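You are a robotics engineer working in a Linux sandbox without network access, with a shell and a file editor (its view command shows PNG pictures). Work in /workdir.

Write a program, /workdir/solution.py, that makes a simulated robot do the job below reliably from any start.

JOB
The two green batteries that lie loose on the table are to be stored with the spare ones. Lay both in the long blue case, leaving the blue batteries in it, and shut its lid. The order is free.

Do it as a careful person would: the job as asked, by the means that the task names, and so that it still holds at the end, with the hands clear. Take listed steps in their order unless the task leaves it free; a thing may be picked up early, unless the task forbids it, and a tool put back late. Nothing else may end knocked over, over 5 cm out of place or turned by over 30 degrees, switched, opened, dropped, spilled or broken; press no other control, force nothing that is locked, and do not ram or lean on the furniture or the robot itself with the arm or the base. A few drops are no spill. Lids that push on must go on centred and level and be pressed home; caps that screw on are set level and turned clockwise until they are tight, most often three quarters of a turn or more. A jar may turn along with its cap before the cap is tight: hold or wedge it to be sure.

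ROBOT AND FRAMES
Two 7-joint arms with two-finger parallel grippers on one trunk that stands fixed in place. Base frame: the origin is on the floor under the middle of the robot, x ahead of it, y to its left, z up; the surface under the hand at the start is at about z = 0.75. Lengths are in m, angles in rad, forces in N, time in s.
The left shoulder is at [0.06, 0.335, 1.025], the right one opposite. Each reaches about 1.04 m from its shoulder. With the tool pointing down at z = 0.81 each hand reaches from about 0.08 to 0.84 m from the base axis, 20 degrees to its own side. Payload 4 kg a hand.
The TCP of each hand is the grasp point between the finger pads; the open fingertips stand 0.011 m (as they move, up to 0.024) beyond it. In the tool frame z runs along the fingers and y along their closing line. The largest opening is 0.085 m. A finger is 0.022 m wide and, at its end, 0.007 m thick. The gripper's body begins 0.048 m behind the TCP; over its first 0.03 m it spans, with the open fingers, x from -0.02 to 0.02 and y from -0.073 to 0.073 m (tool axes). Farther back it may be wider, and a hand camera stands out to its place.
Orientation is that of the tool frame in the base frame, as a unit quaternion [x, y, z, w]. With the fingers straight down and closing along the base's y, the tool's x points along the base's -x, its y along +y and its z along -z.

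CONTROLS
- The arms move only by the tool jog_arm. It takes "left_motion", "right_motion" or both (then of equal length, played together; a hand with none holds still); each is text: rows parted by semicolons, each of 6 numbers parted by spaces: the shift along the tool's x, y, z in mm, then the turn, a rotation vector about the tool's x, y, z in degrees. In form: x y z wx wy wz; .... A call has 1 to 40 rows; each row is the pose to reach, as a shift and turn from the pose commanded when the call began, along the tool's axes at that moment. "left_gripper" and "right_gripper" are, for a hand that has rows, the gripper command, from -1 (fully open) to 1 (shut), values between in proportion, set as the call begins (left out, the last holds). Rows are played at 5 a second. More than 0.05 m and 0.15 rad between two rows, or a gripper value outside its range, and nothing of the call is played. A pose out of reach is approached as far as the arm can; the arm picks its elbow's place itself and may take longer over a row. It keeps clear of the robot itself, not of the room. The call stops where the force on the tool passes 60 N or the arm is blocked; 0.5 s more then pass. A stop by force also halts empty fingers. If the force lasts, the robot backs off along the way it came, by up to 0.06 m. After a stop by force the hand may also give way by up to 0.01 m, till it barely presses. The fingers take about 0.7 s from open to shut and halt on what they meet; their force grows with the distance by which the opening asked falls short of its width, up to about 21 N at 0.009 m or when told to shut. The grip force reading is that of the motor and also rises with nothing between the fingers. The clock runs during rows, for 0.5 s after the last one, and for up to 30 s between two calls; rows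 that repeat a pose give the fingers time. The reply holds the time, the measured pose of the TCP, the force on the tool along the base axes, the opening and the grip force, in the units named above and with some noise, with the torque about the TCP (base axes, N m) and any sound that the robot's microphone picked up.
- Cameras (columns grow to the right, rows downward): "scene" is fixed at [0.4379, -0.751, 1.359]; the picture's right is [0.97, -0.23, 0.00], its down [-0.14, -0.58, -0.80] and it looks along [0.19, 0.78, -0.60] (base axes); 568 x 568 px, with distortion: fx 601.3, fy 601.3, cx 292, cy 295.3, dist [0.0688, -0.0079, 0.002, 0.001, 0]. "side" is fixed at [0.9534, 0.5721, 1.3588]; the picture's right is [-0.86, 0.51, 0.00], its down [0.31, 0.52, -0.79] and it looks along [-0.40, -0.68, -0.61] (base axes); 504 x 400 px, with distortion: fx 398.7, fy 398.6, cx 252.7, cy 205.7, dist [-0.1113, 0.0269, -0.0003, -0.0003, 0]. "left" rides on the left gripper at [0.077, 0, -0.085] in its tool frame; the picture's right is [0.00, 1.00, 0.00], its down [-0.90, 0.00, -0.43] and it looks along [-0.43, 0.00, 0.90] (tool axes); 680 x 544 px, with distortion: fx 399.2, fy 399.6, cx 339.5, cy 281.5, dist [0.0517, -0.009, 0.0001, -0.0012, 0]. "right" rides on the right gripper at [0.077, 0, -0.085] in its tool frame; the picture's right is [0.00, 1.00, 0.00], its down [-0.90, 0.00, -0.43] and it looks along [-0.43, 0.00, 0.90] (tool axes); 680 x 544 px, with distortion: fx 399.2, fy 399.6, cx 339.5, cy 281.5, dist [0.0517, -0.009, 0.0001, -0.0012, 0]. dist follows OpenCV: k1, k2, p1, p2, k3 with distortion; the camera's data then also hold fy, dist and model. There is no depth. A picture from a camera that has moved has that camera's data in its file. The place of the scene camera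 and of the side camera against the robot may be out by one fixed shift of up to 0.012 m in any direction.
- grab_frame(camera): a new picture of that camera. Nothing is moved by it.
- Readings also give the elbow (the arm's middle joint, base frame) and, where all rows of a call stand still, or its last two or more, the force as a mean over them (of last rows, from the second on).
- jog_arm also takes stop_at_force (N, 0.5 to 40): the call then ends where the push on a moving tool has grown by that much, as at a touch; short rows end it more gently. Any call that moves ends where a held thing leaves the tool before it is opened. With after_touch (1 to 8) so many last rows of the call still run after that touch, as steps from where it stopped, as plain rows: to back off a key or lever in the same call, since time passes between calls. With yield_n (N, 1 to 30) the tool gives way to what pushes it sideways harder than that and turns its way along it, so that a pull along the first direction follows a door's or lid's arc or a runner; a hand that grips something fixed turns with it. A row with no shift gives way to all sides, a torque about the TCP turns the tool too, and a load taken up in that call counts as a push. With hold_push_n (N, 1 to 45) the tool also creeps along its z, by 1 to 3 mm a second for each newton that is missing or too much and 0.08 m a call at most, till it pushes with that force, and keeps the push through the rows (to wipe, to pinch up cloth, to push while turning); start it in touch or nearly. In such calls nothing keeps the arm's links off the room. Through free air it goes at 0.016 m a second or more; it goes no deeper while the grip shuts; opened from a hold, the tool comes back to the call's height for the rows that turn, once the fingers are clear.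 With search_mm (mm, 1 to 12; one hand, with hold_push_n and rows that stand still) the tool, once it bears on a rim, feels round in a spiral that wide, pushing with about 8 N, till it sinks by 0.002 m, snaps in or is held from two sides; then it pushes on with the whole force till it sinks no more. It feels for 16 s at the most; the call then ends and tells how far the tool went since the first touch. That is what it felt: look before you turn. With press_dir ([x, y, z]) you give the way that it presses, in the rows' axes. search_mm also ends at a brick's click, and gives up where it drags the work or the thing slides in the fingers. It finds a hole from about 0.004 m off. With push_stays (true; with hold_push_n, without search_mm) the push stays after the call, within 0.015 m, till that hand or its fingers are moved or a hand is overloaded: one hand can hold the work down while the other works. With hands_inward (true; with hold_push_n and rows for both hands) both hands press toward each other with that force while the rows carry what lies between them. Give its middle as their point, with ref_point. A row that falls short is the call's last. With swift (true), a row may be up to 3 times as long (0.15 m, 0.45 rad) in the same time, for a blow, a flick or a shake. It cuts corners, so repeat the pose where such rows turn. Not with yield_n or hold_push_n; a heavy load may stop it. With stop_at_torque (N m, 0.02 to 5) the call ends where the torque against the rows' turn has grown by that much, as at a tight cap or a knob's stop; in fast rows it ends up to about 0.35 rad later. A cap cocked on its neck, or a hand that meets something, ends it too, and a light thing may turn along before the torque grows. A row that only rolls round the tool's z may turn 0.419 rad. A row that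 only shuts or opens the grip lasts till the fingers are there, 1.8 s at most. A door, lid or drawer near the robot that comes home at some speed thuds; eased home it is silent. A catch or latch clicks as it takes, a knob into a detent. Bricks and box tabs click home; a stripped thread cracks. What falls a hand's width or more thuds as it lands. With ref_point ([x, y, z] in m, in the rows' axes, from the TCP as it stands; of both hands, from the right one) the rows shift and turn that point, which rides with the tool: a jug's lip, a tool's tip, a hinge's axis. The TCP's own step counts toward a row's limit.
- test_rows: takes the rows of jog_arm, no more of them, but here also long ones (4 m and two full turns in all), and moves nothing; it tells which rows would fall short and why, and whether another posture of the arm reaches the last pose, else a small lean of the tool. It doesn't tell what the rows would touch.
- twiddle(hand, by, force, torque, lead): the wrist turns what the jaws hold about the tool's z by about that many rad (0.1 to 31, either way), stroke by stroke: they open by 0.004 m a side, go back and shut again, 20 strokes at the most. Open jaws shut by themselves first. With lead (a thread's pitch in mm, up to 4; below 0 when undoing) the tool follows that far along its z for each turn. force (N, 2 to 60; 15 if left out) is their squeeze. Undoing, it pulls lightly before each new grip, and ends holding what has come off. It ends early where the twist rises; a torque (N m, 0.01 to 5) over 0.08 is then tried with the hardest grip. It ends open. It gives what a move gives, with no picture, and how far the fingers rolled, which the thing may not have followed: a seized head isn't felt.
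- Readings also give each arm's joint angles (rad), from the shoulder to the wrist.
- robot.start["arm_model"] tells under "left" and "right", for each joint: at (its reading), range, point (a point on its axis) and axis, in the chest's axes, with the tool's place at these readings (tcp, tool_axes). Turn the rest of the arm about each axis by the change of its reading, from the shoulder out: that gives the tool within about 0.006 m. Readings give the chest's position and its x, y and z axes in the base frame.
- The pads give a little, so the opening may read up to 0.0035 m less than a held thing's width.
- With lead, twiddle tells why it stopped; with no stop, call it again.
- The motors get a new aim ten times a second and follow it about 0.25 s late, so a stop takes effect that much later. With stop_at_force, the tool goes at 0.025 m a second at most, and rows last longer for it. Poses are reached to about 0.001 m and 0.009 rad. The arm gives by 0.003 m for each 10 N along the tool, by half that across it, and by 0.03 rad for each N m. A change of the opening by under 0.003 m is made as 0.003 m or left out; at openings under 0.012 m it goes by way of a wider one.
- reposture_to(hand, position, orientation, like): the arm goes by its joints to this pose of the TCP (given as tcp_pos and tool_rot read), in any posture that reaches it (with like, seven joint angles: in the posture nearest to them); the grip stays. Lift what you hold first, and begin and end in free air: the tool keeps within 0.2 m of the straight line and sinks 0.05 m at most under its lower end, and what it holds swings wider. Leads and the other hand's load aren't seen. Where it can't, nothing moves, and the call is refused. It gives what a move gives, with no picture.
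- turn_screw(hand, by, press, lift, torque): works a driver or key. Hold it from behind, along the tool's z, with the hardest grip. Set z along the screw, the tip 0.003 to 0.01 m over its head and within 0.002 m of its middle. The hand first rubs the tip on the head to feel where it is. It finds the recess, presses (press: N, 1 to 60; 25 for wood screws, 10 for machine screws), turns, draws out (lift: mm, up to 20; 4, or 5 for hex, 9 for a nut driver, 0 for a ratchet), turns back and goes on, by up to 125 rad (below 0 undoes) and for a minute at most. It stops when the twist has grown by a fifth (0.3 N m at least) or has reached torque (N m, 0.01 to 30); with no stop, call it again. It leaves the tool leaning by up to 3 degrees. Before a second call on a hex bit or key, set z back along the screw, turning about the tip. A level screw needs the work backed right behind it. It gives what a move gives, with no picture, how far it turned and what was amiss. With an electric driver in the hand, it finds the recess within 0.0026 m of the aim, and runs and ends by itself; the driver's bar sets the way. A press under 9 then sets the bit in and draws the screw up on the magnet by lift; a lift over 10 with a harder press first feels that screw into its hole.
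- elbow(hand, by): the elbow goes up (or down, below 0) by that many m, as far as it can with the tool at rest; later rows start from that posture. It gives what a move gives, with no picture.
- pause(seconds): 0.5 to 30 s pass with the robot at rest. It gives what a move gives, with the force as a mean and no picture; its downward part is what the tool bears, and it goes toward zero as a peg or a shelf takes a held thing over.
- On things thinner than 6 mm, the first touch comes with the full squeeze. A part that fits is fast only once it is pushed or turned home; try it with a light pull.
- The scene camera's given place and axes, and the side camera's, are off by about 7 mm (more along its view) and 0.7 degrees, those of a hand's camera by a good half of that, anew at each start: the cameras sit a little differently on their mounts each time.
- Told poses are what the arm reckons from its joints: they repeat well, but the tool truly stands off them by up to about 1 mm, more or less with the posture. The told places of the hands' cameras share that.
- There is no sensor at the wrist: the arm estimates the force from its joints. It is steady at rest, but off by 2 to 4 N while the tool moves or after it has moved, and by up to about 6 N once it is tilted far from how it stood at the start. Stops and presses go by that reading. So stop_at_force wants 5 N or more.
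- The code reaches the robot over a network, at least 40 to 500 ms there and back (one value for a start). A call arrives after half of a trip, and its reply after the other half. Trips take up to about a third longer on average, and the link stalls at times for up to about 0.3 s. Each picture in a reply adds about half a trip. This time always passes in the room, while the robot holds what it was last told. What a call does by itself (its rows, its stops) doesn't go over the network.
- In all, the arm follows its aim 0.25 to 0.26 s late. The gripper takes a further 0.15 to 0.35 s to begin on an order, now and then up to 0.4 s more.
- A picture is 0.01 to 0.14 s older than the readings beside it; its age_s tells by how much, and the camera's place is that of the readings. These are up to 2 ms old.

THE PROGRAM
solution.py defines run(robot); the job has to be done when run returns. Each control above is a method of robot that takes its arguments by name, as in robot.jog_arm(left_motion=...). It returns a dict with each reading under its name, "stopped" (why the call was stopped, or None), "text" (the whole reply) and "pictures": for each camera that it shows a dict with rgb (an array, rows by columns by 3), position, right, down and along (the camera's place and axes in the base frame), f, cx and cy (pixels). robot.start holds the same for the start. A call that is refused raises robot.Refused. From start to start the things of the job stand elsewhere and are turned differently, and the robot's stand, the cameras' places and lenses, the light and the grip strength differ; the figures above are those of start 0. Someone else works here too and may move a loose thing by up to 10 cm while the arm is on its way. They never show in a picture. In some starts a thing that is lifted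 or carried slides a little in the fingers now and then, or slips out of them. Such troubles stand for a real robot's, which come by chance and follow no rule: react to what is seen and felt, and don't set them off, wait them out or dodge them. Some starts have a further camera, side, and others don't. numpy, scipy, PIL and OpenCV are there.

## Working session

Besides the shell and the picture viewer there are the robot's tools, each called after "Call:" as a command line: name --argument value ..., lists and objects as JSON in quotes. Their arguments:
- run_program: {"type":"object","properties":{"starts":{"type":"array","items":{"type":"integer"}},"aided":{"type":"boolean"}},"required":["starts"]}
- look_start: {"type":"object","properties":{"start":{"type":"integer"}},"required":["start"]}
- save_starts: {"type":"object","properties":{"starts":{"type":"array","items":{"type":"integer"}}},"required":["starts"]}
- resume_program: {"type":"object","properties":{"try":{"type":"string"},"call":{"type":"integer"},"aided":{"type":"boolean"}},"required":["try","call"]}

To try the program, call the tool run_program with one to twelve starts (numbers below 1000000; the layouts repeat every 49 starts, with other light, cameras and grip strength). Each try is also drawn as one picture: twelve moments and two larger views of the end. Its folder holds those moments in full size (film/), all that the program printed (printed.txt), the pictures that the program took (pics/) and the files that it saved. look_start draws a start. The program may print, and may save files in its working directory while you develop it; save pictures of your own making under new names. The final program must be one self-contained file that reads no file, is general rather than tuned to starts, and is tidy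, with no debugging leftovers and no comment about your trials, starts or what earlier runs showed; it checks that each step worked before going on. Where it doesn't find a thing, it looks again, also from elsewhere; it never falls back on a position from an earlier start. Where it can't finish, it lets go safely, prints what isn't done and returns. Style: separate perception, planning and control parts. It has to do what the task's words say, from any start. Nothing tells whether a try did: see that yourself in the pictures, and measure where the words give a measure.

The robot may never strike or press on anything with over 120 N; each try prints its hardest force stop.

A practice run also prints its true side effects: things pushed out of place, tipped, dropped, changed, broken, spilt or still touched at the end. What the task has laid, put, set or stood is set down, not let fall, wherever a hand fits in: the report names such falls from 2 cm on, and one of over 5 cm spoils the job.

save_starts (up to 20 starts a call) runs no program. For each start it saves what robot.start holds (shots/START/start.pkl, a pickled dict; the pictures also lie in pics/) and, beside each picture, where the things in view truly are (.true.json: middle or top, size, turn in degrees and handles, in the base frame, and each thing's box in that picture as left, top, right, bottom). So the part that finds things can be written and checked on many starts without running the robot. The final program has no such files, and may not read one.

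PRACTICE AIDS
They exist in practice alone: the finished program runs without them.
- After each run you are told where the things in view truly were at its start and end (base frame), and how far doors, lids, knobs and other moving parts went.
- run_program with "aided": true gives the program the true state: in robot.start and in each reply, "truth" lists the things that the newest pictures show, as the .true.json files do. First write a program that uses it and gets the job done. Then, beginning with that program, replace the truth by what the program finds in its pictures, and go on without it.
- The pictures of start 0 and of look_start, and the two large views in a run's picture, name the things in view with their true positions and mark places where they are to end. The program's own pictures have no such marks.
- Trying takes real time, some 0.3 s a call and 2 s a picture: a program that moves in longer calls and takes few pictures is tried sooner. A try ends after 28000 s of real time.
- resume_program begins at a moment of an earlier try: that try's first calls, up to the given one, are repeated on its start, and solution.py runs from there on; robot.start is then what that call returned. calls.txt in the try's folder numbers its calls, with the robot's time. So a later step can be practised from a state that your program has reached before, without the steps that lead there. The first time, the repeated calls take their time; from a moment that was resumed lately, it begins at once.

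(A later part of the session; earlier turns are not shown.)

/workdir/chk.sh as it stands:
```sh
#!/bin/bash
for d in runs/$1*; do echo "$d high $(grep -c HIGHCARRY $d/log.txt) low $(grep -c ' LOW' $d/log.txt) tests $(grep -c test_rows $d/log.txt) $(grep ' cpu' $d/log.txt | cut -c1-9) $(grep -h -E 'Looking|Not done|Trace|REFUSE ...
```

Call:
run_program --starts '[49000,49001,49002,49003,49004,49015,49019,49020,49021,49022,49023,49024]'

```text
start 49000: the program ran to its end; ended at 150 s after 81 calls; force stops 0; side effects: none; picture: runs/019_start49000/film.png
truly, at the start (base frame, m): remote battery middle [0.774, -0.313, 0.757], turned 136.0 degrees; blue case top [0.58, -0.136, 0.754], turned 173.0 degrees; remote battery middle [0.765, 0.234, 0.757], turned 109.0 degrees; blue case lid middle [0.575, -0.172, 0.809], turned to 79.9 degrees (shut 0.0, open 95.0); new battery middle [0.636, -0.156, 0.761], turned -3.0 degrees; blue case middle [0.58, -0.136, 0.76], turned 173.0 degrees; new battery middle [0.644, -0.14, 0.761], turned 172.0 degrees; new battery middle [0.648, -0.124, 0.761], turned 175.0 degrees; notebook middle [0.83, -0.48, 0.756], turned -6.0 degrees
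truly, at the end (base frame, m): remote battery middle [0.546, -0.114, 0.761], turned -7.0 degrees; blue case top [0.58, -0.136, 0.754], turned 173.0 degrees; remote battery middle [0.544, -0.147, 0.761], turned -8.0 degrees; blue case lid middle [0.58, -0.135, 0.775], turned to -0.0 degrees (shut 0.0, open 95.0)
truly, parts that move: blue case lid turns from 0 (shut) to 95 (open) degrees: 79.9 at the start, -0 to 79.9 on the way, -0 at the end; forward button slides from 0 (shut) to 2 (open) mm: -0 at the start, -0 to -0 on the way, -0 at the end
Done: both green batteries lie in the case and its lid is shut.

start 49001: the program ran to its end; ended at 237 s after 108 calls; force stops 0; side effects: none; picture: runs/019_start49001/film.png
truly, at the start (base frame, m): remote battery middle [0.667, -0.171, 0.757], turned -49.0 degrees; blue case top [0.54, -0.051, 0.754], turned 5.0 degrees; remote battery middle [0.798, 0.251, 0.757], turned 179.0 degrees; blue case lid middle [0.537, -0.015, 0.809], turned to 79.9 degrees (shut 0.0, open 95.0); new battery middle [0.481, -0.043, 0.761], turned -171.0 degrees; blue case middle [0.54, -0.051, 0.76], turned 5.0 degrees; new battery middle [0.477, -0.061, 0.761], turned 4.0 degrees; new battery middle [0.476, -0.077, 0.761], turned 7.0 degrees
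truly, at the end (base frame, m): remote battery middle [0.565, -0.062, 0.761], turned -175.0 degrees; blue case top [0.54, -0.051, 0.754], turned 5.0 degrees; remote battery middle [0.565, -0.03, 0.761], turned -175.0 degrees; blue case lid middle [0.54, -0.052, 0.775], turned to -0.0 degrees (shut 0.0, open 95.0)
truly, parts that move: blue case lid turns from 0 (shut) to 95 (open) degrees: 79.9 at the start, -0 to 79.9 on the way, -0 at the end; test button slides from 0 (shut) to 3 (open) mm: -0 at the start, -0 to -0 on the way, -0 at the end; pink case lid turns from 0 (shut) to 95 (open) degrees: -0 at the start, -0 to -0 on the way, -0 at the end; clear case lid turns from 0 (shut) to 95 (open) degrees: -0 at the start, -0 to -0 on the way, -0 at the end
Done: both green batteries lie in the case and its lid is shut.

start 49002: the program ran to its end; ended at 240 s after 130 calls; force stops 0; side effects: none; picture: runs/019_start49002/film.png
truly, at the start (base frame, m): remote battery middle [0.821, -0.282, 0.757], turned -132.0 degrees; blue case top [0.744, -0.047, 0.754], turned 50.0 degrees; remote battery middle [0.965, 0.219, 0.757], turned -142.0 degrees; blue case lid middle [0.716, -0.024, 0.809], turned to 79.9 degrees (shut 0.0, open 95.0); new battery middle [0.706, -0.099, 0.761], turned 49.0 degrees; new battery middle [0.717, -0.111, 0.761], turned 52.0 degrees; new battery middle [0.697, -0.083, 0.761], turned -126.0 degrees
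truly, at the end (base frame, m): remote battery middle [0.777, -0.006, 0.761], turned -40.0 degrees; blue case top [0.744, -0.047, 0.754], turned 50.0 degrees; remote battery middle [0.75, -0.04, 0.761], turned -37.0 degrees; blue case lid middle [0.745, -0.048, 0.775], turned to -0.0 degrees (shut 0.0, open 95.0)
truly, parts that move: blue case lid turns from 0 (shut) to 95 (open) degrees: 79.9 at the start, -0 to 79.9 on the way, -0 at the end; pink case lid turns from 0 (shut) to 95 (open) degrees: -0 at the start, -0 to -0 on the way, -0 at the end; clear case lid turns from 0 (shut) to 95 (open) degrees: -0 at the start, -0 to -0 on the way, -0 at the end
Done: both green batteries lie in the case and its lid is shut.

start 49003: the program ran to its end; ended at 680 s after 315 calls; force stops 0; side effects: none; picture: runs/019_start49003/film.png
truly, at the start (base frame, m): remote battery middle [0.93, 0.025, 0.757], turned 74.0 degrees; blue case top [0.627, -0.094, 0.754], turned 88.0 degrees; remote battery middle [0.617, 0.083, 0.757], turned -6.0 degrees; blue case lid middle [0.591, -0.093, 0.809], turned to 79.9 degrees (shut 0.0, open 95.0); new battery middle [0.612, -0.151, 0.761], turned -88.0 degrees; new battery middle [0.629, -0.158, 0.761], turned 87.0 degrees; new battery middle [0.645, -0.161, 0.761], turned 90.0 degrees; blue case middle [0.627, -0.094, 0.76], turned 88.0 degrees
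truly, at the end (base frame, m): remote battery middle [0.63, -0.022, 0.761], turned -2.0 degrees; blue case top [0.627, -0.094, 0.754], turned 88.0 degrees; remote battery middle [0.643, -0.076, 0.761], turned -92.0 degrees; blue case lid middle [0.628, -0.094, 0.775], turned to -0.0 degrees (shut 0.0, open 95.0)
truly, parts that move: blue case lid turns from 0 (shut) to 95 (open) degrees: 79.9 at the start, -0 to 79.9 on the way, -0 at the end; pink case lid turns from 0 (shut) to 95 (open) degrees: -0 at the start, -0 to -0 on the way, -0 at the end
Looking again, as the battery met something on its way down.
Looking again, as the right hand was stopped on its way.
Looking again, as the right hand was stopped on its way.
Looking again, as the right hand was stopped on its way.
Looking again, as the right hand was stopped on its way.
Looking again, as the right hand was stopped on its way.
Looking again, as the right hand was stopped on its way.
Looking again, as the right hand was stopped on its way.
Looking again, as the right hand was stopped on its way.
Looking again, as the right hand was stopped on its way.
Looking again, as the right hand was stopped on its way.
Looking again, as the right hand was stopped on its way.
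Looking again, as the battery has slipped out of the fingers.
Done: both green batteries lie in the case and its lid is shut.

start 49004: the program ran to its end; ended at 315 s after 125 calls; force stops 0; side effects: none; picture: runs/019_start49004/film.png
truly, at the start (base frame, m): remote battery middle [0.729, -0.176, 0.757], turned -114.0 degrees; blue case top [0.927, 0.004, 0.754], turned 109.0 degrees; remote battery middle [0.758, 0.188, 0.757], turned 49.0 degrees; blue case lid middle [0.893, -0.008, 0.809], turned to 79.9 degrees (shut 0.0, open 95.0)
truly, at the end (base frame, m): remote battery middle [0.928, 0.01, 0.761], turned 21.0 degrees; blue case top [0.928, 0.004, 0.754], turned 109.0 degrees; remote battery middle [0.922, 0.048, 0.761], turned -128.0 degrees; blue case lid middle [0.928, 0.004, 0.775], turned to -0.0 degrees (shut 0.0, open 95.0)
truly, parts that move: blue case lid turns from 0 (shut) to 95 (open) degrees: 79.9 at the start, -0 to 91.9 on the way, -0 at the end; pink case lid turns from 0 (shut) to 95 (open) degrees: -0 at the start, -0 to -0 on the way, -0 at the end; clear case lid turns from 0 (shut) to 95 (open) degrees: -0 at the start, -0 to -0 on the way, -0 at the end
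Done: both green batteries lie in the case and its lid is shut.

start 49015: the program ran to its end; ended at 180 s after 94 calls; force stops 0; side effects: none; picture: runs/019_start49015/film.png
truly, at the start (base frame, m): remote battery middle [0.711, -0.051, 0.757], turned 165.0 degrees; blue case top [0.879, 0.226, 0.754], turned 30.0 degrees; remote battery middle [0.55, 0.33, 0.757], turned 52.0 degrees; blue case lid middle [0.861, 0.257, 0.809], turned to 79.9 degrees (shut 0.0, open 95.0)
truly, at the end (base frame, m): remote battery middle [0.906, 0.236, 0.761], turned 119.0 degrees; blue case top [0.88, 0.226, 0.754], turned 30.0 degrees; remote battery middle [0.922, 0.25, 0.761], turned 119.0 degrees; blue case lid middle [0.881, 0.225, 0.775], turned to -0.0 degrees (shut 0.0, open 95.0)
truly, parts that move: blue case lid turns from 0 (shut) to 95 (open) degrees: 79.9 at the start, -0 to 88.9 on the way, -0 at the end; pink case lid turns from 0 (shut) to 95 (open) degrees: -0 at the start, -0 to -0 on the way, -0 at the end; clear case lid turns from 0 (shut) to 95 (open) degrees: -0 at the start, -0 to -0 on the way, -0 at the end; reverse button slides from 0 (shut) to 2 (open) mm: -0 at the start, -0 to -0 on the way, -0 at the end; forward button slides from 0 (shut) to 2 (open) mm: -0 at the start, -0 to -0 on the way, -0 at the end; tester cradle spring slides from 0 (shut) to 6 (open) mm: -0 at the start, -0 to -0 on the way, -0 at the end; test button slides from 0 (shut) to 3 (open) mm: -0 at the start, -0 to -0 on the way, -0 at the end
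Done: both green batteries lie in the case and its lid is shut.

start 49019: the program ran to its end; ended at 192 s after 95 calls; force stops 0; side effects: none; picture: runs/019_start49019/film.png
truly, at the start (base frame, m): remote battery middle [0.673, -0.212, 0.757], turned 96.0 degrees; blue case top [0.782, -0.084, 0.754], turned 78.0 degrees; remote battery middle [0.545, 0.418, 0.757], turned 42.0 degrees; blue case lid middle [0.747, -0.076, 0.809], turned to 79.9 degrees (shut 0.0, open 95.0); new battery middle [0.757, -0.138, 0.761], turned -98.0 degrees; new battery middle [0.772, -0.148, 0.761], turned 77.0 degrees; new battery middle [0.788, -0.153, 0.761], turned 80.0 degrees; blue case middle [0.782, -0.084, 0.76], turned 78.0 degrees; notebook middle [0.78, -0.43, 0.756], turned -6.0 degrees
truly, at the end (base frame, m): remote battery middle [0.782, -0.076, 0.761], turned -12.0 degrees; blue case top [0.783, -0.084, 0.754], turned 78.0 degrees; remote battery middle [0.797, -0.053, 0.761], turned -179.0 degrees; blue case lid middle [0.784, -0.084, 0.775], turned to -0.0 degrees (shut 0.0, open 95.0)
truly, parts that move: blue case lid turns from 0 (shut) to 95 (open) degrees: 79.9 at the start, -0 to 91.3 on the way, -0 at the end; pink case lid turns from 0 (shut) to 95 (open) degrees: -0 at the start, -0 to -0 on the way, -0 at the end; reverse button slides from 0 (shut) to 2 (open) mm: -0 at the start, -0 to -0 on the way, -0 at the end; forward button slides from 0 (shut) to 2 (open) mm: -0 at the start, -0 to -0 on the way, -0 at the end; test button slides from 0 (shut) to 3 (open) mm: -0 at the start, -0 to -0 on the way, -0 at the end
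Done: both green batteries lie in the case and its lid is shut.

start 49020: the program ran to its end; ended at 189 s after 106 calls; force stops 0; side effects: none; picture: runs/019_start49020/film.png
truly, at the start (base frame, m): remote battery middle [0.738, -0.37, 0.757], turned 84.0 degrees; blue case top [0.823, 0.013, 0.754], turned -27.0 degrees; remote battery middle [0.874, 0.129, 0.757], turned -179.0 degrees; blue case lid middle [0.839, 0.045, 0.809], turned to 79.9 degrees (shut 0.0, open 95.0); new battery middle [0.755, 0.025, 0.761], turned -25.0 degrees; new battery middle [0.764, 0.038, 0.761], turned -28.0 degrees; new battery middle [0.777, 0.051, 0.761], turned 157.0 degrees
truly, at the end (base frame, m): remote battery middle [0.84, 0.001, 0.761], turned 153.0 degrees; blue case top [0.823, 0.013, 0.754], turned -27.0 degrees; remote battery middle [0.852, 0.02, 0.761], turned 153.0 degrees; blue case lid middle [0.823, 0.012, 0.775], turned to -0.0 degrees (shut 0.0, open 95.0)
truly, parts that move: blue case lid turns from 0 (shut) to 95 (open) degrees: 79.9 at the start, -0 to 79.9 on the way, -0 at the end; pink case lid turns from 0 (shut) to 95 (open) degrees: -0 at the start, -0 to -0 on the way, -0 at the end
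Done: both green batteries lie in the case and its lid is shut.

start 49021: the program ran to its end; ended at 178 s after 97 calls; force stops 0; side effects: none; picture: runs/019_start49021/film.png
truly, at the start (base frame, m): remote battery middle [0.683, -0.228, 0.757], turned 13.0 degrees; blue case top [0.751, 0.109, 0.754], turned 90.0 degrees; remote battery middle [0.585, 0.209, 0.757], turned -3.0 degrees; blue case lid middle [0.715, 0.109, 0.809], turned to 79.9 degrees (shut 0.0, open 95.0); blue case middle [0.751, 0.109, 0.76], turned 90.0 degrees; new battery middle [0.738, 0.051, 0.761], turned -86.0 degrees; new battery middle [0.755, 0.045, 0.761], turned 89.0 degrees
truly, at the end (base frame, m): remote battery middle [0.741, 0.153, 0.761], turned 90.0 degrees; blue case top [0.751, 0.109, 0.754], turned 90.0 degrees; remote battery middle [0.766, 0.153, 0.761], turned -88.0 degrees; blue case lid middle [0.752, 0.109, 0.775], turned to -0.0 degrees (shut 0.0, open 95.0)
truly, parts that move: blue case lid turns from 0 (shut) to 95 (open) degrees: 79.9 at the start, -0 to 88.8 on the way, -0 at the end; reverse button slides from 0 (shut) to 2 (open) mm: -0 at the start, -0 to -0 on the way, -0 at the end; pink case lid turns from 0 (shut) to 95 (open) degrees: -0 at the start, -0 to -0 on the way, -0 at the end; test button slides from 0 (shut) to 3 (open) mm: -0 at the start, -0 to -0 on the way, -0 at the end; tester cradle spring slides from 0 (shut) to 6 (open) mm: -0 at the start, -0 to -0 on the way, -0 at the end
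Done: both green batteries lie in the case and its lid is shut.

start 49022: the program ran to its end; ended at 148 s after 86 calls; force stops 0; side effects: none; picture: runs/019_start49022/film.png
truly, at the start (base frame, m): remote battery middle [0.653, -0.164, 0.757], turned -45.0 degrees; blue case top [0.782, 0.04, 0.754], turned -32.0 degrees; remote battery middle [0.714, 0.358, 0.757], turned -27.0 degrees; blue case lid middle [0.801, 0.071, 0.809], turned to 79.9 degrees (shut 0.0, open 95.0); new battery middle [0.715, 0.057, 0.761], turned -30.0 degrees; new battery middle [0.725, 0.07, 0.761], turned -33.0 degrees; new battery middle [0.739, 0.081, 0.761], turned 152.0 degrees; blue case middle [0.782, 0.04, 0.76], turned -32.0 degrees
truly, at the end (base frame, m): remote battery middle [0.813, 0.035, 0.761], turned -31.0 degrees; blue case top [0.783, 0.039, 0.754], turned -32.0 degrees; remote battery middle [0.799, 0.012, 0.761], turned -32.0 degrees; blue case lid middle [0.782, 0.039, 0.775], turned to -0.0 degrees (shut 0.0, open 95.0)
truly, parts that move: blue case lid turns from 0 (shut) to 95 (open) degrees: 79.9 at the start, -0 to 79.9 on the way, -0 at the end; pink case lid turns from 0 (shut) to 95 (open) degrees: -0 at the start, -0 to -0 on the way, -0 at the end; reverse button slides from 0 (shut) to 2 (open) mm: -0 at the start, -0 to -0 on the way, -0 at the end; forward button slides from 0 (shut) to 2 (open) mm: -0 at the start, -0 to -0 on the way, -0 at the end
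Done: both green batteries lie in the case and its lid is shut.

start 49023: the program ran to its end; ended at 292 s after 154 calls; force stops 0; side effects: none; picture: runs/019_start49023/film.png
truly, at the start (base frame, m): remote battery middle [0.685, -0.133, 0.757], turned -154.0 degrees; blue case top [0.776, 0.056, 0.754], turned 20.0 degrees; remote battery middle [0.719, 0.337, 0.757], turned 178.0 degrees; blue case lid middle [0.764, 0.09, 0.809], turned to 79.9 degrees (shut 0.0, open 95.0); new battery middle [0.717, 0.048, 0.761], turned -156.0 degrees; new battery middle [0.721, 0.014, 0.761], turned 22.0 degrees; new battery middle [0.717, 0.03, 0.761], turned 19.0 degrees; blue case middle [0.776, 0.056, 0.76], turned 20.0 degrees; plush bee middle [0.867, 0.517, 0.778]; notebook middle [0.78, -0.43, 0.756], turned -6.0 degrees
truly, at the end (base frame, m): remote battery middle [0.836, 0.078, 0.761], turned -114.0 degrees; blue case top [0.776, 0.056, 0.754], turned 20.0 degrees; remote battery middle [0.782, 0.058, 0.761], turned -101.0 degrees; blue case lid middle [0.777, 0.055, 0.775], turned to -0.0 degrees (shut 0.0, open 95.0)
truly, parts that move: blue case lid turns from 0 (shut) to 95 (open) degrees: 79.9 at the start, -0 to 89.8 on the way, -0 at the end; pink case lid turns from 0 (shut) to 95 (open) degrees: -0 at the start, -0 to -0 on the way, -0 at the end; clear case lid turns from 0 (shut) to 95 (open) degrees: -0 at the start, -0 to -0 on the way, -0 at the end
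Looking again, as the right hand was stopped on its way.
Looking again, as the battery has slipped out of the fingers.
Done: both green batteries lie in the case and its lid is shut.

start 49024: the program ran to its end; ended at 148 s after 84 calls; force stops 0; side effects: none; picture: runs/019_start49024/film.png
truly, at the start (base frame, m): remote battery middle [0.748, -0.211, 0.757], turned 71.0 degrees; blue case top [0.66, 0.106, 0.754], turned 38.0 degrees; remote battery middle [0.855, 0.149, 0.757], turned 151.0 degrees; blue case lid middle [0.638, 0.134, 0.809], turned to 79.9 degrees (shut 0.0, open 95.0); new battery middle [0.607, 0.08, 0.761], turned -138.0 degrees; blue case middle [0.66, 0.106, 0.76], turned 38.0 degrees; new battery middle [0.612, 0.063, 0.761], turned 37.0 degrees; new battery middle [0.621, 0.049, 0.761], turned 40.0 degrees
truly, at the end (base frame, m): remote battery middle [0.668, 0.11, 0.761], turned 114.0 degrees; blue case top [0.661, 0.106, 0.754], turned 38.0 degrees; remote battery middle [0.706, 0.14, 0.761], turned -50.0 degrees; blue case lid middle [0.661, 0.105, 0.775], turned to -0.0 degrees (shut 0.0, open 95.0)
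truly, parts that move: blue case lid turns from 0 (shut) to 95 (open) degrees: 79.9 at the start, -0 to 79.9 on the way, -0 at the end; pink case lid turns from 0 (shut) to 95 (open) degrees: -0 at the start, -0 to -0 on the way, -0 at the end; reverse button slides from 0 (shut) to 2 (open) mm: -0 at the start, -0 to -0 on the way, -0 at the end; forward button slides from 0 (shut) to 2 (open) mm: -0 at the start, -0 to -0 on the way, -0 at the end; tester cradle spring slides from 0 (shut) to 6 (open) mm: -0 at the start, -0 to -0 on the way, -0 at the end; test button slides from 0 (shut) to 3 (open) mm: -0 at the start, -0 to -0 on the way, -0 at the end
Done: both green batteries lie in the case and its lid is shut.
```

```bash
cd /workdir && ./chk.sh 019 | cut -c1-130; f=runs/019_start49003/log.txt; n=$(grep -n "met something" $f | head -1 | cut -d: -f1); sed -n "$((n-20)),$((n+48))p" $f | cut -c1-290
```

```text
runs/019_start49000 high 0 low 2 tests 2  cpu 7.31 
runs/019_start49001 high 0 low 3 tests 3  cpu 17.8 
runs/019_start49002 high 0 low 4 tests 4  cpu 32.0 
runs/019_start49003 high 0 low 18 tests 19  cpu 93.9 Looking again, as the battery met something on its way down.|Looking again, a
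runs/019_start49004 high 0 low 3 tests 4  cpu 55.9 
runs/019_start49015 high 0 low 2 tests 3  cpu 19.2 
runs/019_start49019 high 0 low 2 tests 3  cpu 22.1 
runs/019_start49020 high 0 low 3 tests 3  cpu 10.1 
runs/019_start49021 high 0 low 2 tests 2  cpu 24.5 
runs/019_start49022 high 0 low 2 tests 2  cpu 9.45 
runs/019_start49023 high 0 low 4 tests 4  cpu 24.3 Looking again, as the right hand was stopped on its way.|Looking again, as the 
runs/019_start49024 high 0 low 2 tests 2  cpu 11.3 
  #70 shot 18 right 
 find_batteries: ['[0.5675 0.1491 0.757 ] y150 m1.00'] (0.1s)
  #71 t170.9 jog_ r [0.5634, 0.141, 0.7723] F[2.8, -0.2, -3.0] w0.0704 q[0.6, 1.0, 0.0, 1.8, 0.6, -0.7, -0.3]  
  #72 t173.2 jog_ r [0.5626, 0.1416, 0.7727] F[3.3, -0.6, -0.7] w0.0505 q[0.6, 1.0, 0.0, 1.8, 0.6, -0.7, -0.3]  
STEP stored 1 loose [] inspected True carrier right
  #73 t174.5 jog_ r [0.5632, 0.1418, 0.8007] F[2.7, 0.3, -0.7] w0.0505 q[0.6, 0.9, -0.0, 1.8, 0.7, -0.6, -0.3]  
  #74 shot 19 right 
 find_held: [-6.7  0.  15.7] [ 0. -1.  0.] world [0.5675 0.1494 0.7861] y150 (0.0s)
  #75 shot 20 scene 
 watch 0.056 usual 0.024
  #76 test_rows every row is in reach
 home_in right cost 3.4 goal [ 0.633  -0.078   0.7773] tilt 0 reach 0.629 LOW
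  #77 t180.2 jog_ r [0.5994, 0.1204, 0.8047] F[-0.8, -0.4, 1.2] w0.0505 q[0.5, 1.3, -0.8, 0.5, 0.8, 1.5, 0.1]  
  #78 t182.3 jog_ r [0.6404, 0.08, 0.8055] F[0.7, 0.0, -0.6] w0.0505 q[0.4, 1.2, -0.7, 0.8, 0.7, 1.2, -0.4]  
  #79 t184.4 jog_ r [0.6801, 0.0394, 0.8051] F[-1.1, 0.7, -0.9] w0.0505 q[0.4, 1.2, -0.6, 0.7, 0.6, 1.2, -0.8]  
  #80 t186.9 jog_ r [0.6329, -0.0783, 0.8049] F[2.3, -0.4, -1.1] w0.0505 q[0.1, 1.1, -0.7, 1.1, 0.6, 1.2, -0.8]  
  #81 shot 21 right 
 find_held: [-6.7  0.  15.7] [ 0. -1.  0.] world [ 0.6262 -0.078   0.7892] y88 (0.0s)
 note_case 0.6260 -0.0940 y87.8 lid 78.9 m0.97
  #82 t190.6 jog_ r [0.6336, -0.078, 0.7887] F[-0.4, 0.1, 1.0] w0.0505 q[0.1, 1.1, -0.7, 1.1, 0.6, 1.1, -0.8] stopped in row 10 (right hand): the force on the tool changed by as much as was asked; the commanded pose now lies on the row's line, as far along as the tool got {'stopped in row 
Looking again, as the battery met something on its way down.
STEP stored 1 loose [] inspected False carrier right
  #83 t191.9 jog_ r [0.6331, -0.0783, 0.8046] F[0.2, 0.3, -1.4] w0.0505 q[0.2, 1.1, -0.6, 1.1, 0.6, 1.2, -0.8]  
  #84 shot 22 right 
 find_held: [-6.2  0.  15.5] [ 0. -1.  0.] world [ 0.6269 -0.0782  0.7892] y87 (0.0s)
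  #85 shot 23 scene 
 watch 0.030 usual 0.024
  #86 test_rows every row is in reach
 home_in right cost 0.7 goal [0.5717 0.1529 0.7738] tilt 10 reach 0.654 LOW
  #87 t197.0 jog_ r [0.6801, 0.04, 0.8033] F[1.8, -1.1, 0.3] w0.0505 q[0.4, 1.2, -0.6, 0.7, 0.6, 1.2, -0.8]  
  #88 t199.1 jog_ r [0.6404, 0.0797, 0.803] F[-0.2, -1.4, -0.1] w0.0505 q[0.4, 1.2, -0.7, 0.8, 0.7, 1.2, -0.4]  
  #89 t201.2 jog_ r [0.6004, 0.1196, 0.8026] F[-0.1, -0.5, -0.1] w0.0505 q[0.6, 1.3, -0.8, 0.5, 0.7, 1.5, 0.2]  
  #90 t202.9 jog_ r [0.5725, 0.1529, 0.7996] F[1.0, -1.5, -0.6] w0.0505 q[0.5, 1.2, -0.8, 0.9, 0.8, 1.1, -0.1]  
  #91 shot 24 right 
 find_held: [-6.9  0.  17.5] [ 0. -1.  0.] world [0.5705 0.1495 0.7813] y150 (0.0s)
  #92 t206.8 jog_ r [0.5727, 0.1535, 0.7759] F[0.1, -0.8, 2.9] w0.0505 q[0.5, 1.2, -0.8, 0.9, 0.8, 1.1, -0.1]  
  #93 t208.3 jog_ r [0.5719, 0.1526, 0.7738] F[0.8, -1.5, 0.5] w0.0583 q[0.5, 1.2, -0.8, 0.9, 0.8, 1.1, -0.1]  
  #94 t209.6 jog_ r [0.5722, 0.1536, 0.8022] F[0.7, -0.1, -1.0] w0.0583 q[0.5, 1.2, -0.8, 0.9, 0.8, 1.1, -0.0]  
  #95 t211.9 jog_ r [0.564, 0.1395, 0.9006] F[-0.2, 0.2, 0.0] w0.0583 q[0.4, 1.1, -0.8, 0.9, 0.7, 1.3, -0.0]  
STEP stored 1 loose ['[0.57   0.15   0.7575] y150'] inspected False carrier None
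  #96 t213.3 jog_ r [0.5641, 0.1397, 0.9478] F[0.8, -1.1, -1.3] w0.0583 q[0.5, 1.0, -0.8, 0.8, 0.7, 1.4, 0.0]  
  #97 t217.4 repo r [0.6321, -0.0978, 0.95] F[0.1, 0.4, -0.2] w0.0583 q[0.5, 0.7, 0.1, 1.1, 0.1, 1.2, -1.0]  
  #98 t219.3 jog_ r [0.632, -0.0979, 0.9003] F[0.6, -1.6, 0.4] w0.0853 q[0.5, 0.8, 0.1, 1.2, 0.1, 1.1, -1.0]  
  #99 shot 25 right 
 note_case 0.6260 -0.0940 y87.8 lid 78.9 m1.00
 find_batteries: ['[ 0.642  -0.0775  0.761 ] y-92 m1.00'] (0.0s)
STEP stored 1 loose ['[0.57   0.15   0.7575] y150'] inspected True carrier None
  #100 shot 26 scene 
 watch 0.036 usual 0.024
 plan_transfer: pitch 47 ends True over 0.0 limit 5.2 right cost 1.0 goal [0.5662 0.1434 0.7741] tilt 47 reach 0.483 (9.5s)
 home_in right cost 1.0 goal [0.5662 0.1434 0.7741] tilt 47 reach 0.483 
  #101 t231.7 jog_ r [0.632, -0.0976, 0.9505] F[1.0, -0.6, -0.3] w0.0853 q[0.5, 0.7, 0.1, 1.1, 0.1, 1.2, -1.0]  
  #102 t238.1 repo r [0.5304, 0.0811, 0.9502] F[2.1, -0.9, -0.2] w0.0853 q[0.6, 0.5, 0.0, 1.9, 1.6, -0.4, -1.2]  
  #103 t239.4 jog_ r [0.5303, 0.0816, 0.9] F[1.6, -2.6, -0.6] w0.0704 q[0.6, 0.6, 0.0, 1.9, 1.2, -0.4, -0.8]  
  #104 shot 27 right 
 find_batteries: ['[0.5691 0.1487 0.757 ] y149 m1.00'] (0.0s)
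  #105 t241.3 jog_ r [0.5286, 0.0803, 0.9001] F[3.1, -0.2, -0.6] w0.0704 q[0.6, 0.6, 0.1, 2.0, 1.2, -0.4, -0.8]  
  #106 t243.6 jog_ r [0.565, 0.143, 0.8019] F[3.0, -0.2, -0.4] w0.0704 q[0.7, 0.9, 0.1, 1.8, 0.9, -0.5, -0.6]  
  #107 shot 28 right 
 find_batteries: ['[0.5689 0.1502 0.757 ] y150 m1.00'] (0.0s)
  #108 t247.5 jog_ r [0.5646, 0.1438, 0.7735] F[1.5, -1.8, 0.2] w0.0704 q[0.7, 1.0, 0.2, 1.7, 0.9, -0.5, -0.6]  
  #109 t249.7 jog_ r [0.5654, 0.1437, 0.7741] F[0.9, -0.3, 2.3] w0.0505 q[0.7, 1.0, 0.2, 1.7, 0.9, -0.5, -0.6]  
STEP stored 1 loose [] inspected True carrier right
  #110 t251.2 jog_ r [0.5648, 0.1433, 0.8016] F[0.7, -1.0, -1.6] w0.0505 q[0.7, 0.9, 0.1, 1.7, 0.9, -0.5, -0.7]  
  #111 shot 29 right 
 find_held: [-6.3  0.  16.9] [ 0. -1.  0.] world [0.5688 0.1503 0.7855] y150 (0.0s)
  #112 shot 30 scene 
 watch 0.056 usual 0.024
  #113 test_rows every row is in reach
```

```bash
cd /workdir && f=runs/019_start49003/log.txt; n=$(grep -n "#113 " $f | head -1 | cut -d: -f1); sed -n "$((n+1)),$((n+50))p" $f | cut -c1-330 | grep -v "shot\|watch"; echo ...; grep -n "stopped in\|out of reach" $f | cut -c1-260 | tail -5;  grep "home_in" $f | sed -n 8,40p | cut -c1-100
```

```text
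 home_in right cost 0.7 goal [0.5716 0.1528 0.7752] tilt 10 reach 0.654 LOW
  #114 t257.6 jog_ r [0.5598, 0.1606, 0.8059] F[-0.2, -1.3, -1.2] w0.0505 q[0.6, 1.3, -0.9, 0.6, 0.9, 1.5, 0.0]  
  #115 t258.7 jog_ r [0.5602, 0.1601, 0.8061] F[1.0, -0.1, 0.4] w0.0505 q[0.6, 1.3, -0.9, 0.6, 0.9, 1.5, 0.0]  
  #116 t259.8 jog_ r [0.5602, 0.1601, 0.8061] F[1.0, -0.1, 0.5] w0.0505 q[0.6, 1.3, -0.9, 0.6, 0.9, 1.5, 0.0]  
  #117 t261.3 jog_ r [0.5722, 0.1529, 0.8036] F[1.5, -0.5, -0.7] w0.0505 q[0.4, 1.2, -0.9, 0.9, 0.9, 1.2, -0.1]  
 find_held: [-7.   0.  16.9] [ 0. -1.  0.] world [0.5703 0.1495 0.7857] y150 (0.0s)
  #119 t265.1 jog_ r [0.5722, 0.1533, 0.7753] F[1.8, -2.5, 2.1] w0.0505 q[0.4, 1.3, -0.9, 0.9, 0.9, 1.1, -0.1]  
  #120 t266.6 jog_ r [0.5721, 0.1532, 0.7753] F[1.5, -2.7, 1.5] w0.0583 q[0.4, 1.3, -0.9, 0.9, 0.9, 1.1, -0.1]  
  #121 t268.1 jog_ r [0.572, 0.1536, 0.8036] F[0.8, -2.0, 0.3] w0.0583 q[0.4, 1.2, -0.9, 0.9, 0.9, 1.2, -0.1]  
  #122 t270.4 jog_ r [0.5632, 0.1393, 0.8999] F[-0.5, -2.3, 0.5] w0.0583 q[0.4, 1.1, -1.0, 0.9, 0.8, 1.3, -0.1]  
STEP stored 1 loose ['[0.57   0.15   0.7575] y150'] inspected True carrier None
 plan_transfer: pitch 47 ends True over 0.0 limit 5.2 right cost 1.0 goal [0.5662 0.1434 0.7741] tilt 47 reach 0.483 (8.9s)
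 home_in right cost 1.0 goal [0.5662 0.1434 0.7741] tilt 47 reach 0.483 
  #124 t281.3 jog_ r [0.5627, 0.1393, 0.95] F[0.7, -0.6, 1.2] w0.0583 q[0.4, 1.0, -1.0, 0.8, 0.8, 1.4, -0.0]  
  #125 t287.6 repo r [0.5302, 0.0811, 0.95] F[1.8, -0.4, -1.4] w0.0583 q[0.6, 0.5, 0.0, 1.9, 1.6, -0.4, -1.2]  
  #126 t289.4 jog_ r [0.53, 0.0813, 0.9001] F[1.5, -1.5, -0.8] w0.0704 q[0.6, 0.6, 0.0, 1.9, 1.2, -0.4, -0.8]  
 find_batteries: ['[0.5679 0.1497 0.757 ] y150 m1.00'] (0.0s)
  #128 t291.3 jog_ r [0.5285, 0.0809, 0.8993] F[1.6, -0.1, 0.4] w0.0704 q[0.6, 0.6, 0.0, 1.9, 1.2, -0.4, -0.8]  
  #129 t293.6 jog_ r [0.5644, 0.1432, 0.8016] F[4.0, -1.2, -0.4] w0.0704 q[0.7, 0.9, 0.1, 1.7, 1.0, -0.5, -0.7]  
 find_batteries: ['[0.5686 0.1502 0.757 ] y151 m1.00'] (0.0s)
  #131 t297.4 jog_ r [0.565, 0.1436, 0.7734] F[2.2, 0.2, -0.1] w0.0704 q[0.7, 1.0, 0.2, 1.7, 0.9, -0.5, -0.6]  
  #132 t299.6 jog_ r [0.565, 0.1435, 0.7735] F[2.2, 0.2, -0.2] w0.0505 q[0.7, 1.0, 0.2, 1.7, 0.9, -0.5, -0.6]  
STEP stored 1 loose [] inspected True carrier right
  #133 t301.0 jog_ r [0.5651, 0.1436, 0.802] F[1.6, -0.4, -0.7] w0.0505 q[0.7, 0.9, 0.1, 1.7, 1.0, -0.5, -0.7]  
 find_held: [-7.   0.  17.6] [ 0. -1.  0.] world [0.5691 0.1506 0.7848] y151 (0.0s)
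  #136 test_rows every row is in reach
 home_in right cost 2.2 goal [ 0.6286 -0.0781  0.7777] tilt 10 reach 0.673 LOW
  #137 t307.2 jog_ r [0.6004, 0.1199, 0.8069] F[0.7, 0.3, -0.1] w0.0505 q[0.9, 1.2, 0.7, 0.6, 2.5, -1.5, -2.6]  
  #138 t309.3 jog_ r [0.6402, 0.0804, 0.8073] F[0.0, 0.7, 1.2] w0.0505 q[0.9, 1.2, 0.8, 0.9, 2.4, -1.2, -2.9]  
  #139 t311.7 jog_ r [0.6626, 0.0574, 0.8064] F[0.0, -1.1, 2.9] w0.0505 q[0.9, 1.4, 1.5, 0.8, 1.7, -1.5, -3.1]  {'right hand out of reach, approached as far as the arm can': 'row 4 (row 4: joint 7 at its end (1 is at the shoulder); short by 0.006 m and 0.052 rad)'}
Looking again, as the right hand was stopped on its way.
STEP stored 1 loose [] inspected False carrier right
  #140 t313.4 jog_ r [0.6396, 0.0798, 0.8065] F[0.9, -0.7, 0.0] w0.0505 q[1.0, 1.4, 1.5, 0.9, 1.7, -1.5, -2.8]  
  #141 t315.5 jog_ r [0.6, 0.1197, 0.8068] F[-0.1, -0.1, -0.1] w0.0505 q[0.9, 1.4, 1.5, 0.6, 1.7, -1.7, -2.5]  
  #142 t318.3 jog_ r [0.5652, 0.1442, 0.8023] F[1.4, -0.7, -1.1] w0.0505 q[1.3, 1.3, 1.3, 1.8, 0.9, -1.3, -1.4]  
 find_held: [-6.5  0.  17.9] [ 0. -1.  0.] world [0.5694 0.1517 0.7853] y151 (0.0s)
  #145 test_rows every row is in reach
 home_in right cost 3.2 goal [ 0.6242 -0.0768  0.7827] tilt 14 reach 0.650 LOW
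  #146 t323.9 jog_ r [0.6002, 0.12, 0.8069] F[-2.3, -0.8, 0.2] w0.0505 q[1.0, 1.4, 1.4, 0.6, 1.8, -1.7, -2.5]  
...
345:  #220 t470.0 jog_ r [0.6636, 0.0566, 0.8078] F[0.5, -0.3, 0.5] w0.0505 q[0.9, 1.4, 1.6, 0.8, 1.6, -1.6, -3.1]  {'right hand out of reach, approached as far as the arm can': 'row 4 (row 4: joint 7 at its end (1 is at the shoulder); short by 0.005 m and 0.0
359:  #229 t485.9 jog_ r [0.6635, 0.0556, 0.8079] F[1.2, -2.0, 1.6] w0.0505 q[0.9, 1.4, 1.6, 0.8, 1.6, -1.6, -3.1]  {'right hand out of reach, approached as far as the arm can': 'row 4 (row 4: joint 7 at its end (1 is at the shoulder); short by 0.004 m and 0.0
373:  #238 t502.6 jog_ r [0.663, 0.0568, 0.8101] F[0.1, -0.9, 0.2] w0.0493 q[0.9, 1.4, 1.6, 0.8, 1.6, -1.6, -3.1]  {'right hand out of reach, approached as far as the arm can': 'row 4 (row 4: joint 7 at its end (1 is at the shoulder); short by 0.005 m and 0.05
387:  #247 t518.3 jog_ r [0.6624, 0.0565, 0.8135] F[1.5, -0.6, -0.6] w0.0487 q[0.9, 1.4, 1.6, 0.8, 1.6, -1.6, -3.1]  {'right hand out of reach, approached as far as the arm can': 'row 4 (row 4: joint 7 at its end (1 is at the shoulder); short by 0.005 m and 0.
400:  #255 t531.5 jog_ r [0.6203, 0.1003, 0.8137] F[1.1, -1.0, 0.3] w0.0279 q[1.0, 1.4, 1.5, 0.7, 1.7, -1.6, -2.6] stopped in row 4 (right hand): the held thing left the tool; the commanded pose is now the measured one {'stopped in row 4 (right hand)': 'the he
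 home_in right cost 0.7 goal [0.5717 0.1529 0.7738] tilt 10 reach 0.654 LOW
 home_in right cost 1.0 goal [0.5662 0.1434 0.7741] tilt 47 reach 0.483 
 home_in right cost 0.7 goal [0.5716 0.1528 0.7752] tilt 10 reach 0.654 LOW
 home_in right cost 1.0 goal [0.5662 0.1434 0.7741] tilt 47 reach 0.483 
 home_in right cost 2.2 goal [ 0.6286 -0.0781  0.7777] tilt 10 reach 0.673 LOW
 home_in right cost 3.2 goal [ 0.6242 -0.0768  0.7827] tilt 14 reach 0.650 LOW
 home_in right cost 2.1 goal [ 0.6283 -0.0781  0.779 ] tilt 10 reach 0.673 LOW
 home_in right cost 0.7 goal [0.5712 0.1521 0.7771] tilt 10 reach 0.654 LOW
 home_in right cost 1.0 goal [0.5662 0.1434 0.7751] tilt 47 reach 0.483 
 home_in right cost 2.2 goal [ 0.6282 -0.0781  0.7773] tilt 10 reach 0.673 LOW
 home_in right cost 2.2 goal [ 0.6282 -0.0781  0.7773] tilt 10 reach 0.673 LOW
 home_in right cost 2.2 goal [ 0.6286 -0.0781  0.7794] tilt 10 reach 0.673 LOW
 home_in right cost 2.2 goal [ 0.6289 -0.0781  0.7793] tilt 10 reach 0.673 LOW
 home_in right cost 2.2 goal [ 0.6291 -0.0781  0.7793] tilt 10 reach 0.674 LOW
 home_in right cost 2.2 goal [ 0.6293 -0.0781  0.7803] tilt 10 reach 0.674 LOW
 home_in right cost 2.1 goal [ 0.6315 -0.0782  0.7842] tilt 10 reach 0.676 LOW
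 home_in right cost 2.1 goal [ 0.6307 -0.0782  0.7841] tilt 10 reach 0.676 LOW
 home_in right cost 1.3 goal [0.5931 0.1024 0.7777] tilt 15 reach 0.671 
 home_in right cost 1.5 goal [0.5922 0.1143 0.7777] tilt 15 reach 0.683 
 home_in right cost 2.5 goal [ 0.6438 -0.026   0.7888] tilt 11 reach 0.663 LOW
 home_in right cost 0.0 goal [ 0.5688 -0.0916  0.8601] tilt 0 reach 0.580 
```

```bash
cd /workdir && f=runs/019_start49023/log.txt; n=$(grep -n "was stopped" $f | head -1 | cut -d: -f1); sed -n "$((n-16)),$((n+12))p" $f | cut -c1-260 | grep -v "shot\|watch"
```

```text
 find_batteries: ['[0.5412 0.0034 0.757 ] y151 m1.00'] (0.1s)
  #39 t85.3 jog_ r [0.5341, 0.0069, 0.7771] F[1.0, -1.8, -1.1] w0.0343 q[1.0, 0.9, 0.1, 1.6, 0.9, 0.8, -2.2]  
  #40 t86.8 jog_ r [0.5341, 0.0068, 0.7769] F[1.0, -1.8, -1.1] w0.0139 q[1.0, 0.9, 0.1, 1.6, 0.9, 0.8, -2.2]  
STEP stored 0 loose ['[ 0.6835 -0.1328  0.757 ] y-152'] inspected True carrier right
  #41 t88.0 jog_ r [0.5337, 0.0066, 0.8055] F[-0.2, -0.6, -3.8] w0.0139 q[1.0, 0.9, 0.1, 1.6, 0.9, 0.8, -2.1]  
 find_held: [-5.9  0.  20.8] [-0.8  0.  -0.6] world [0.5411 0.0025 0.7857] y151 (0.0s)
  #44 test_rows every row is in reach
 home_in right cost 2.4 goal [0.7787 0.0522 0.7835] tilt 38 reach 0.677 LOW
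  #45 t91.6 jog_ r [0.5602, 0.0, 0.8243] F[-0.3, -0.5, -1.7] w0.0139 q[0.4, 0.9, -0.4, 1.2, 0.3, 1.1, -1.3]  
  #46 t94.3 jog_ r [0.5999, -0.0204, 0.8234] F[-1.0, -1.1, -0.7] w0.0139 q[0.3, 1.0, -0.6, 1.1, 0.6, 1.2, -0.4]  
  #47 t97.1 jog_ r [0.6403, -0.0397, 0.8232] F[-0.2, 1.0, -0.5] w0.0139 q[0.2, 1.1, -0.8, 0.9, 0.7, 1.3, 0.6]  
  #48 t99.5 jog_ r [0.7554, 0.0369, 0.8136] F[-0.4, 0.1, -2.8] w0.0 q[0.0, 1.3, -1.0, 0.8, 0.7, 0.9, 0.9] stopped in row 8 (right hand): the held thing left the tool; the commanded pose is now the measured one {'stopped in row 8 (right hand)': 'the held thing 
Looking again, as the right hand was stopped on its way.
STEP stored 0 loose ['[ 0.6835 -0.1328  0.757 ] y-152'] inspected False carrier right
  #49 t102.2 jog_ r [0.6409, -0.0403, 0.8243] F[0.0, -1.3, 0.4] w0.0 q[0.2, 1.1, -0.8, 0.9, 0.7, 1.3, 0.7]  
  #50 t105.0 jog_ r [0.5999, -0.0199, 0.8235] F[0.4, -1.5, -0.8] w0.0 q[0.3, 1.0, -0.6, 1.1, 0.5, 1.2, -0.3]  
  #51 t107.7 jog_ r [0.5601, -0.0001, 0.8231] F[0.8, -0.1, -2.0] w0.0 q[0.4, 0.9, -0.4, 1.2, 0.4, 1.1, -1.3]  
  #52 t110.0 jog_ r [0.5343, 0.0075, 0.8058] F[-0.5, -3.0, -1.5] w0.0 q[1.0, 0.9, 0.1, 1.6, 0.9, 0.8, -2.1]  
Looking again, as the battery has slipped out of the fingers.
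STEP stored 0 loose ['[ 0.6835 -0.1328  0.757 ] y-152'] inspected False carrier None
  #53 t112.4 jog_ r [0.4824, 0.036, 0.8996] F[1.7, -2.8, -4.7] w0.0 q[1.1, 0.7, 0.0, 1.5, 0.8, 1.0, -2.0]  
  #54 t113.5 jog_ r [0.4824, 0.0357, 0.9503] F[2.7, -1.1, -3.4] w0.0 q[1.1, 0.7, 0.0, 1.5, 0.7, 1.1, -1.9]  
  #55 t121.4 repo r [0.3203, -0.4602, 1.055] F[3.0, 0.1, -2.5] w0.0 q[-0.2, -0.0, 0.2, 1.9, 0.0, 1.3, 0.5]  
  #56 t123.1 jog_ r [0.3204, -0.4603, 1.0549] F[2.9, 0.2, -2.4] w0.0853 q[-0.2, -0.0, 0.2, 1.9, 0.0, 1.3, 0.5]  
  #57 t126.5 repo l [0.7242, 0.0295, 0.9504] F[-2.5, 0.3, -0.7] w0.0853 q[0.6, 0.8, 0.0, 1.1, 0.4, 0.8, -0.2]  
```

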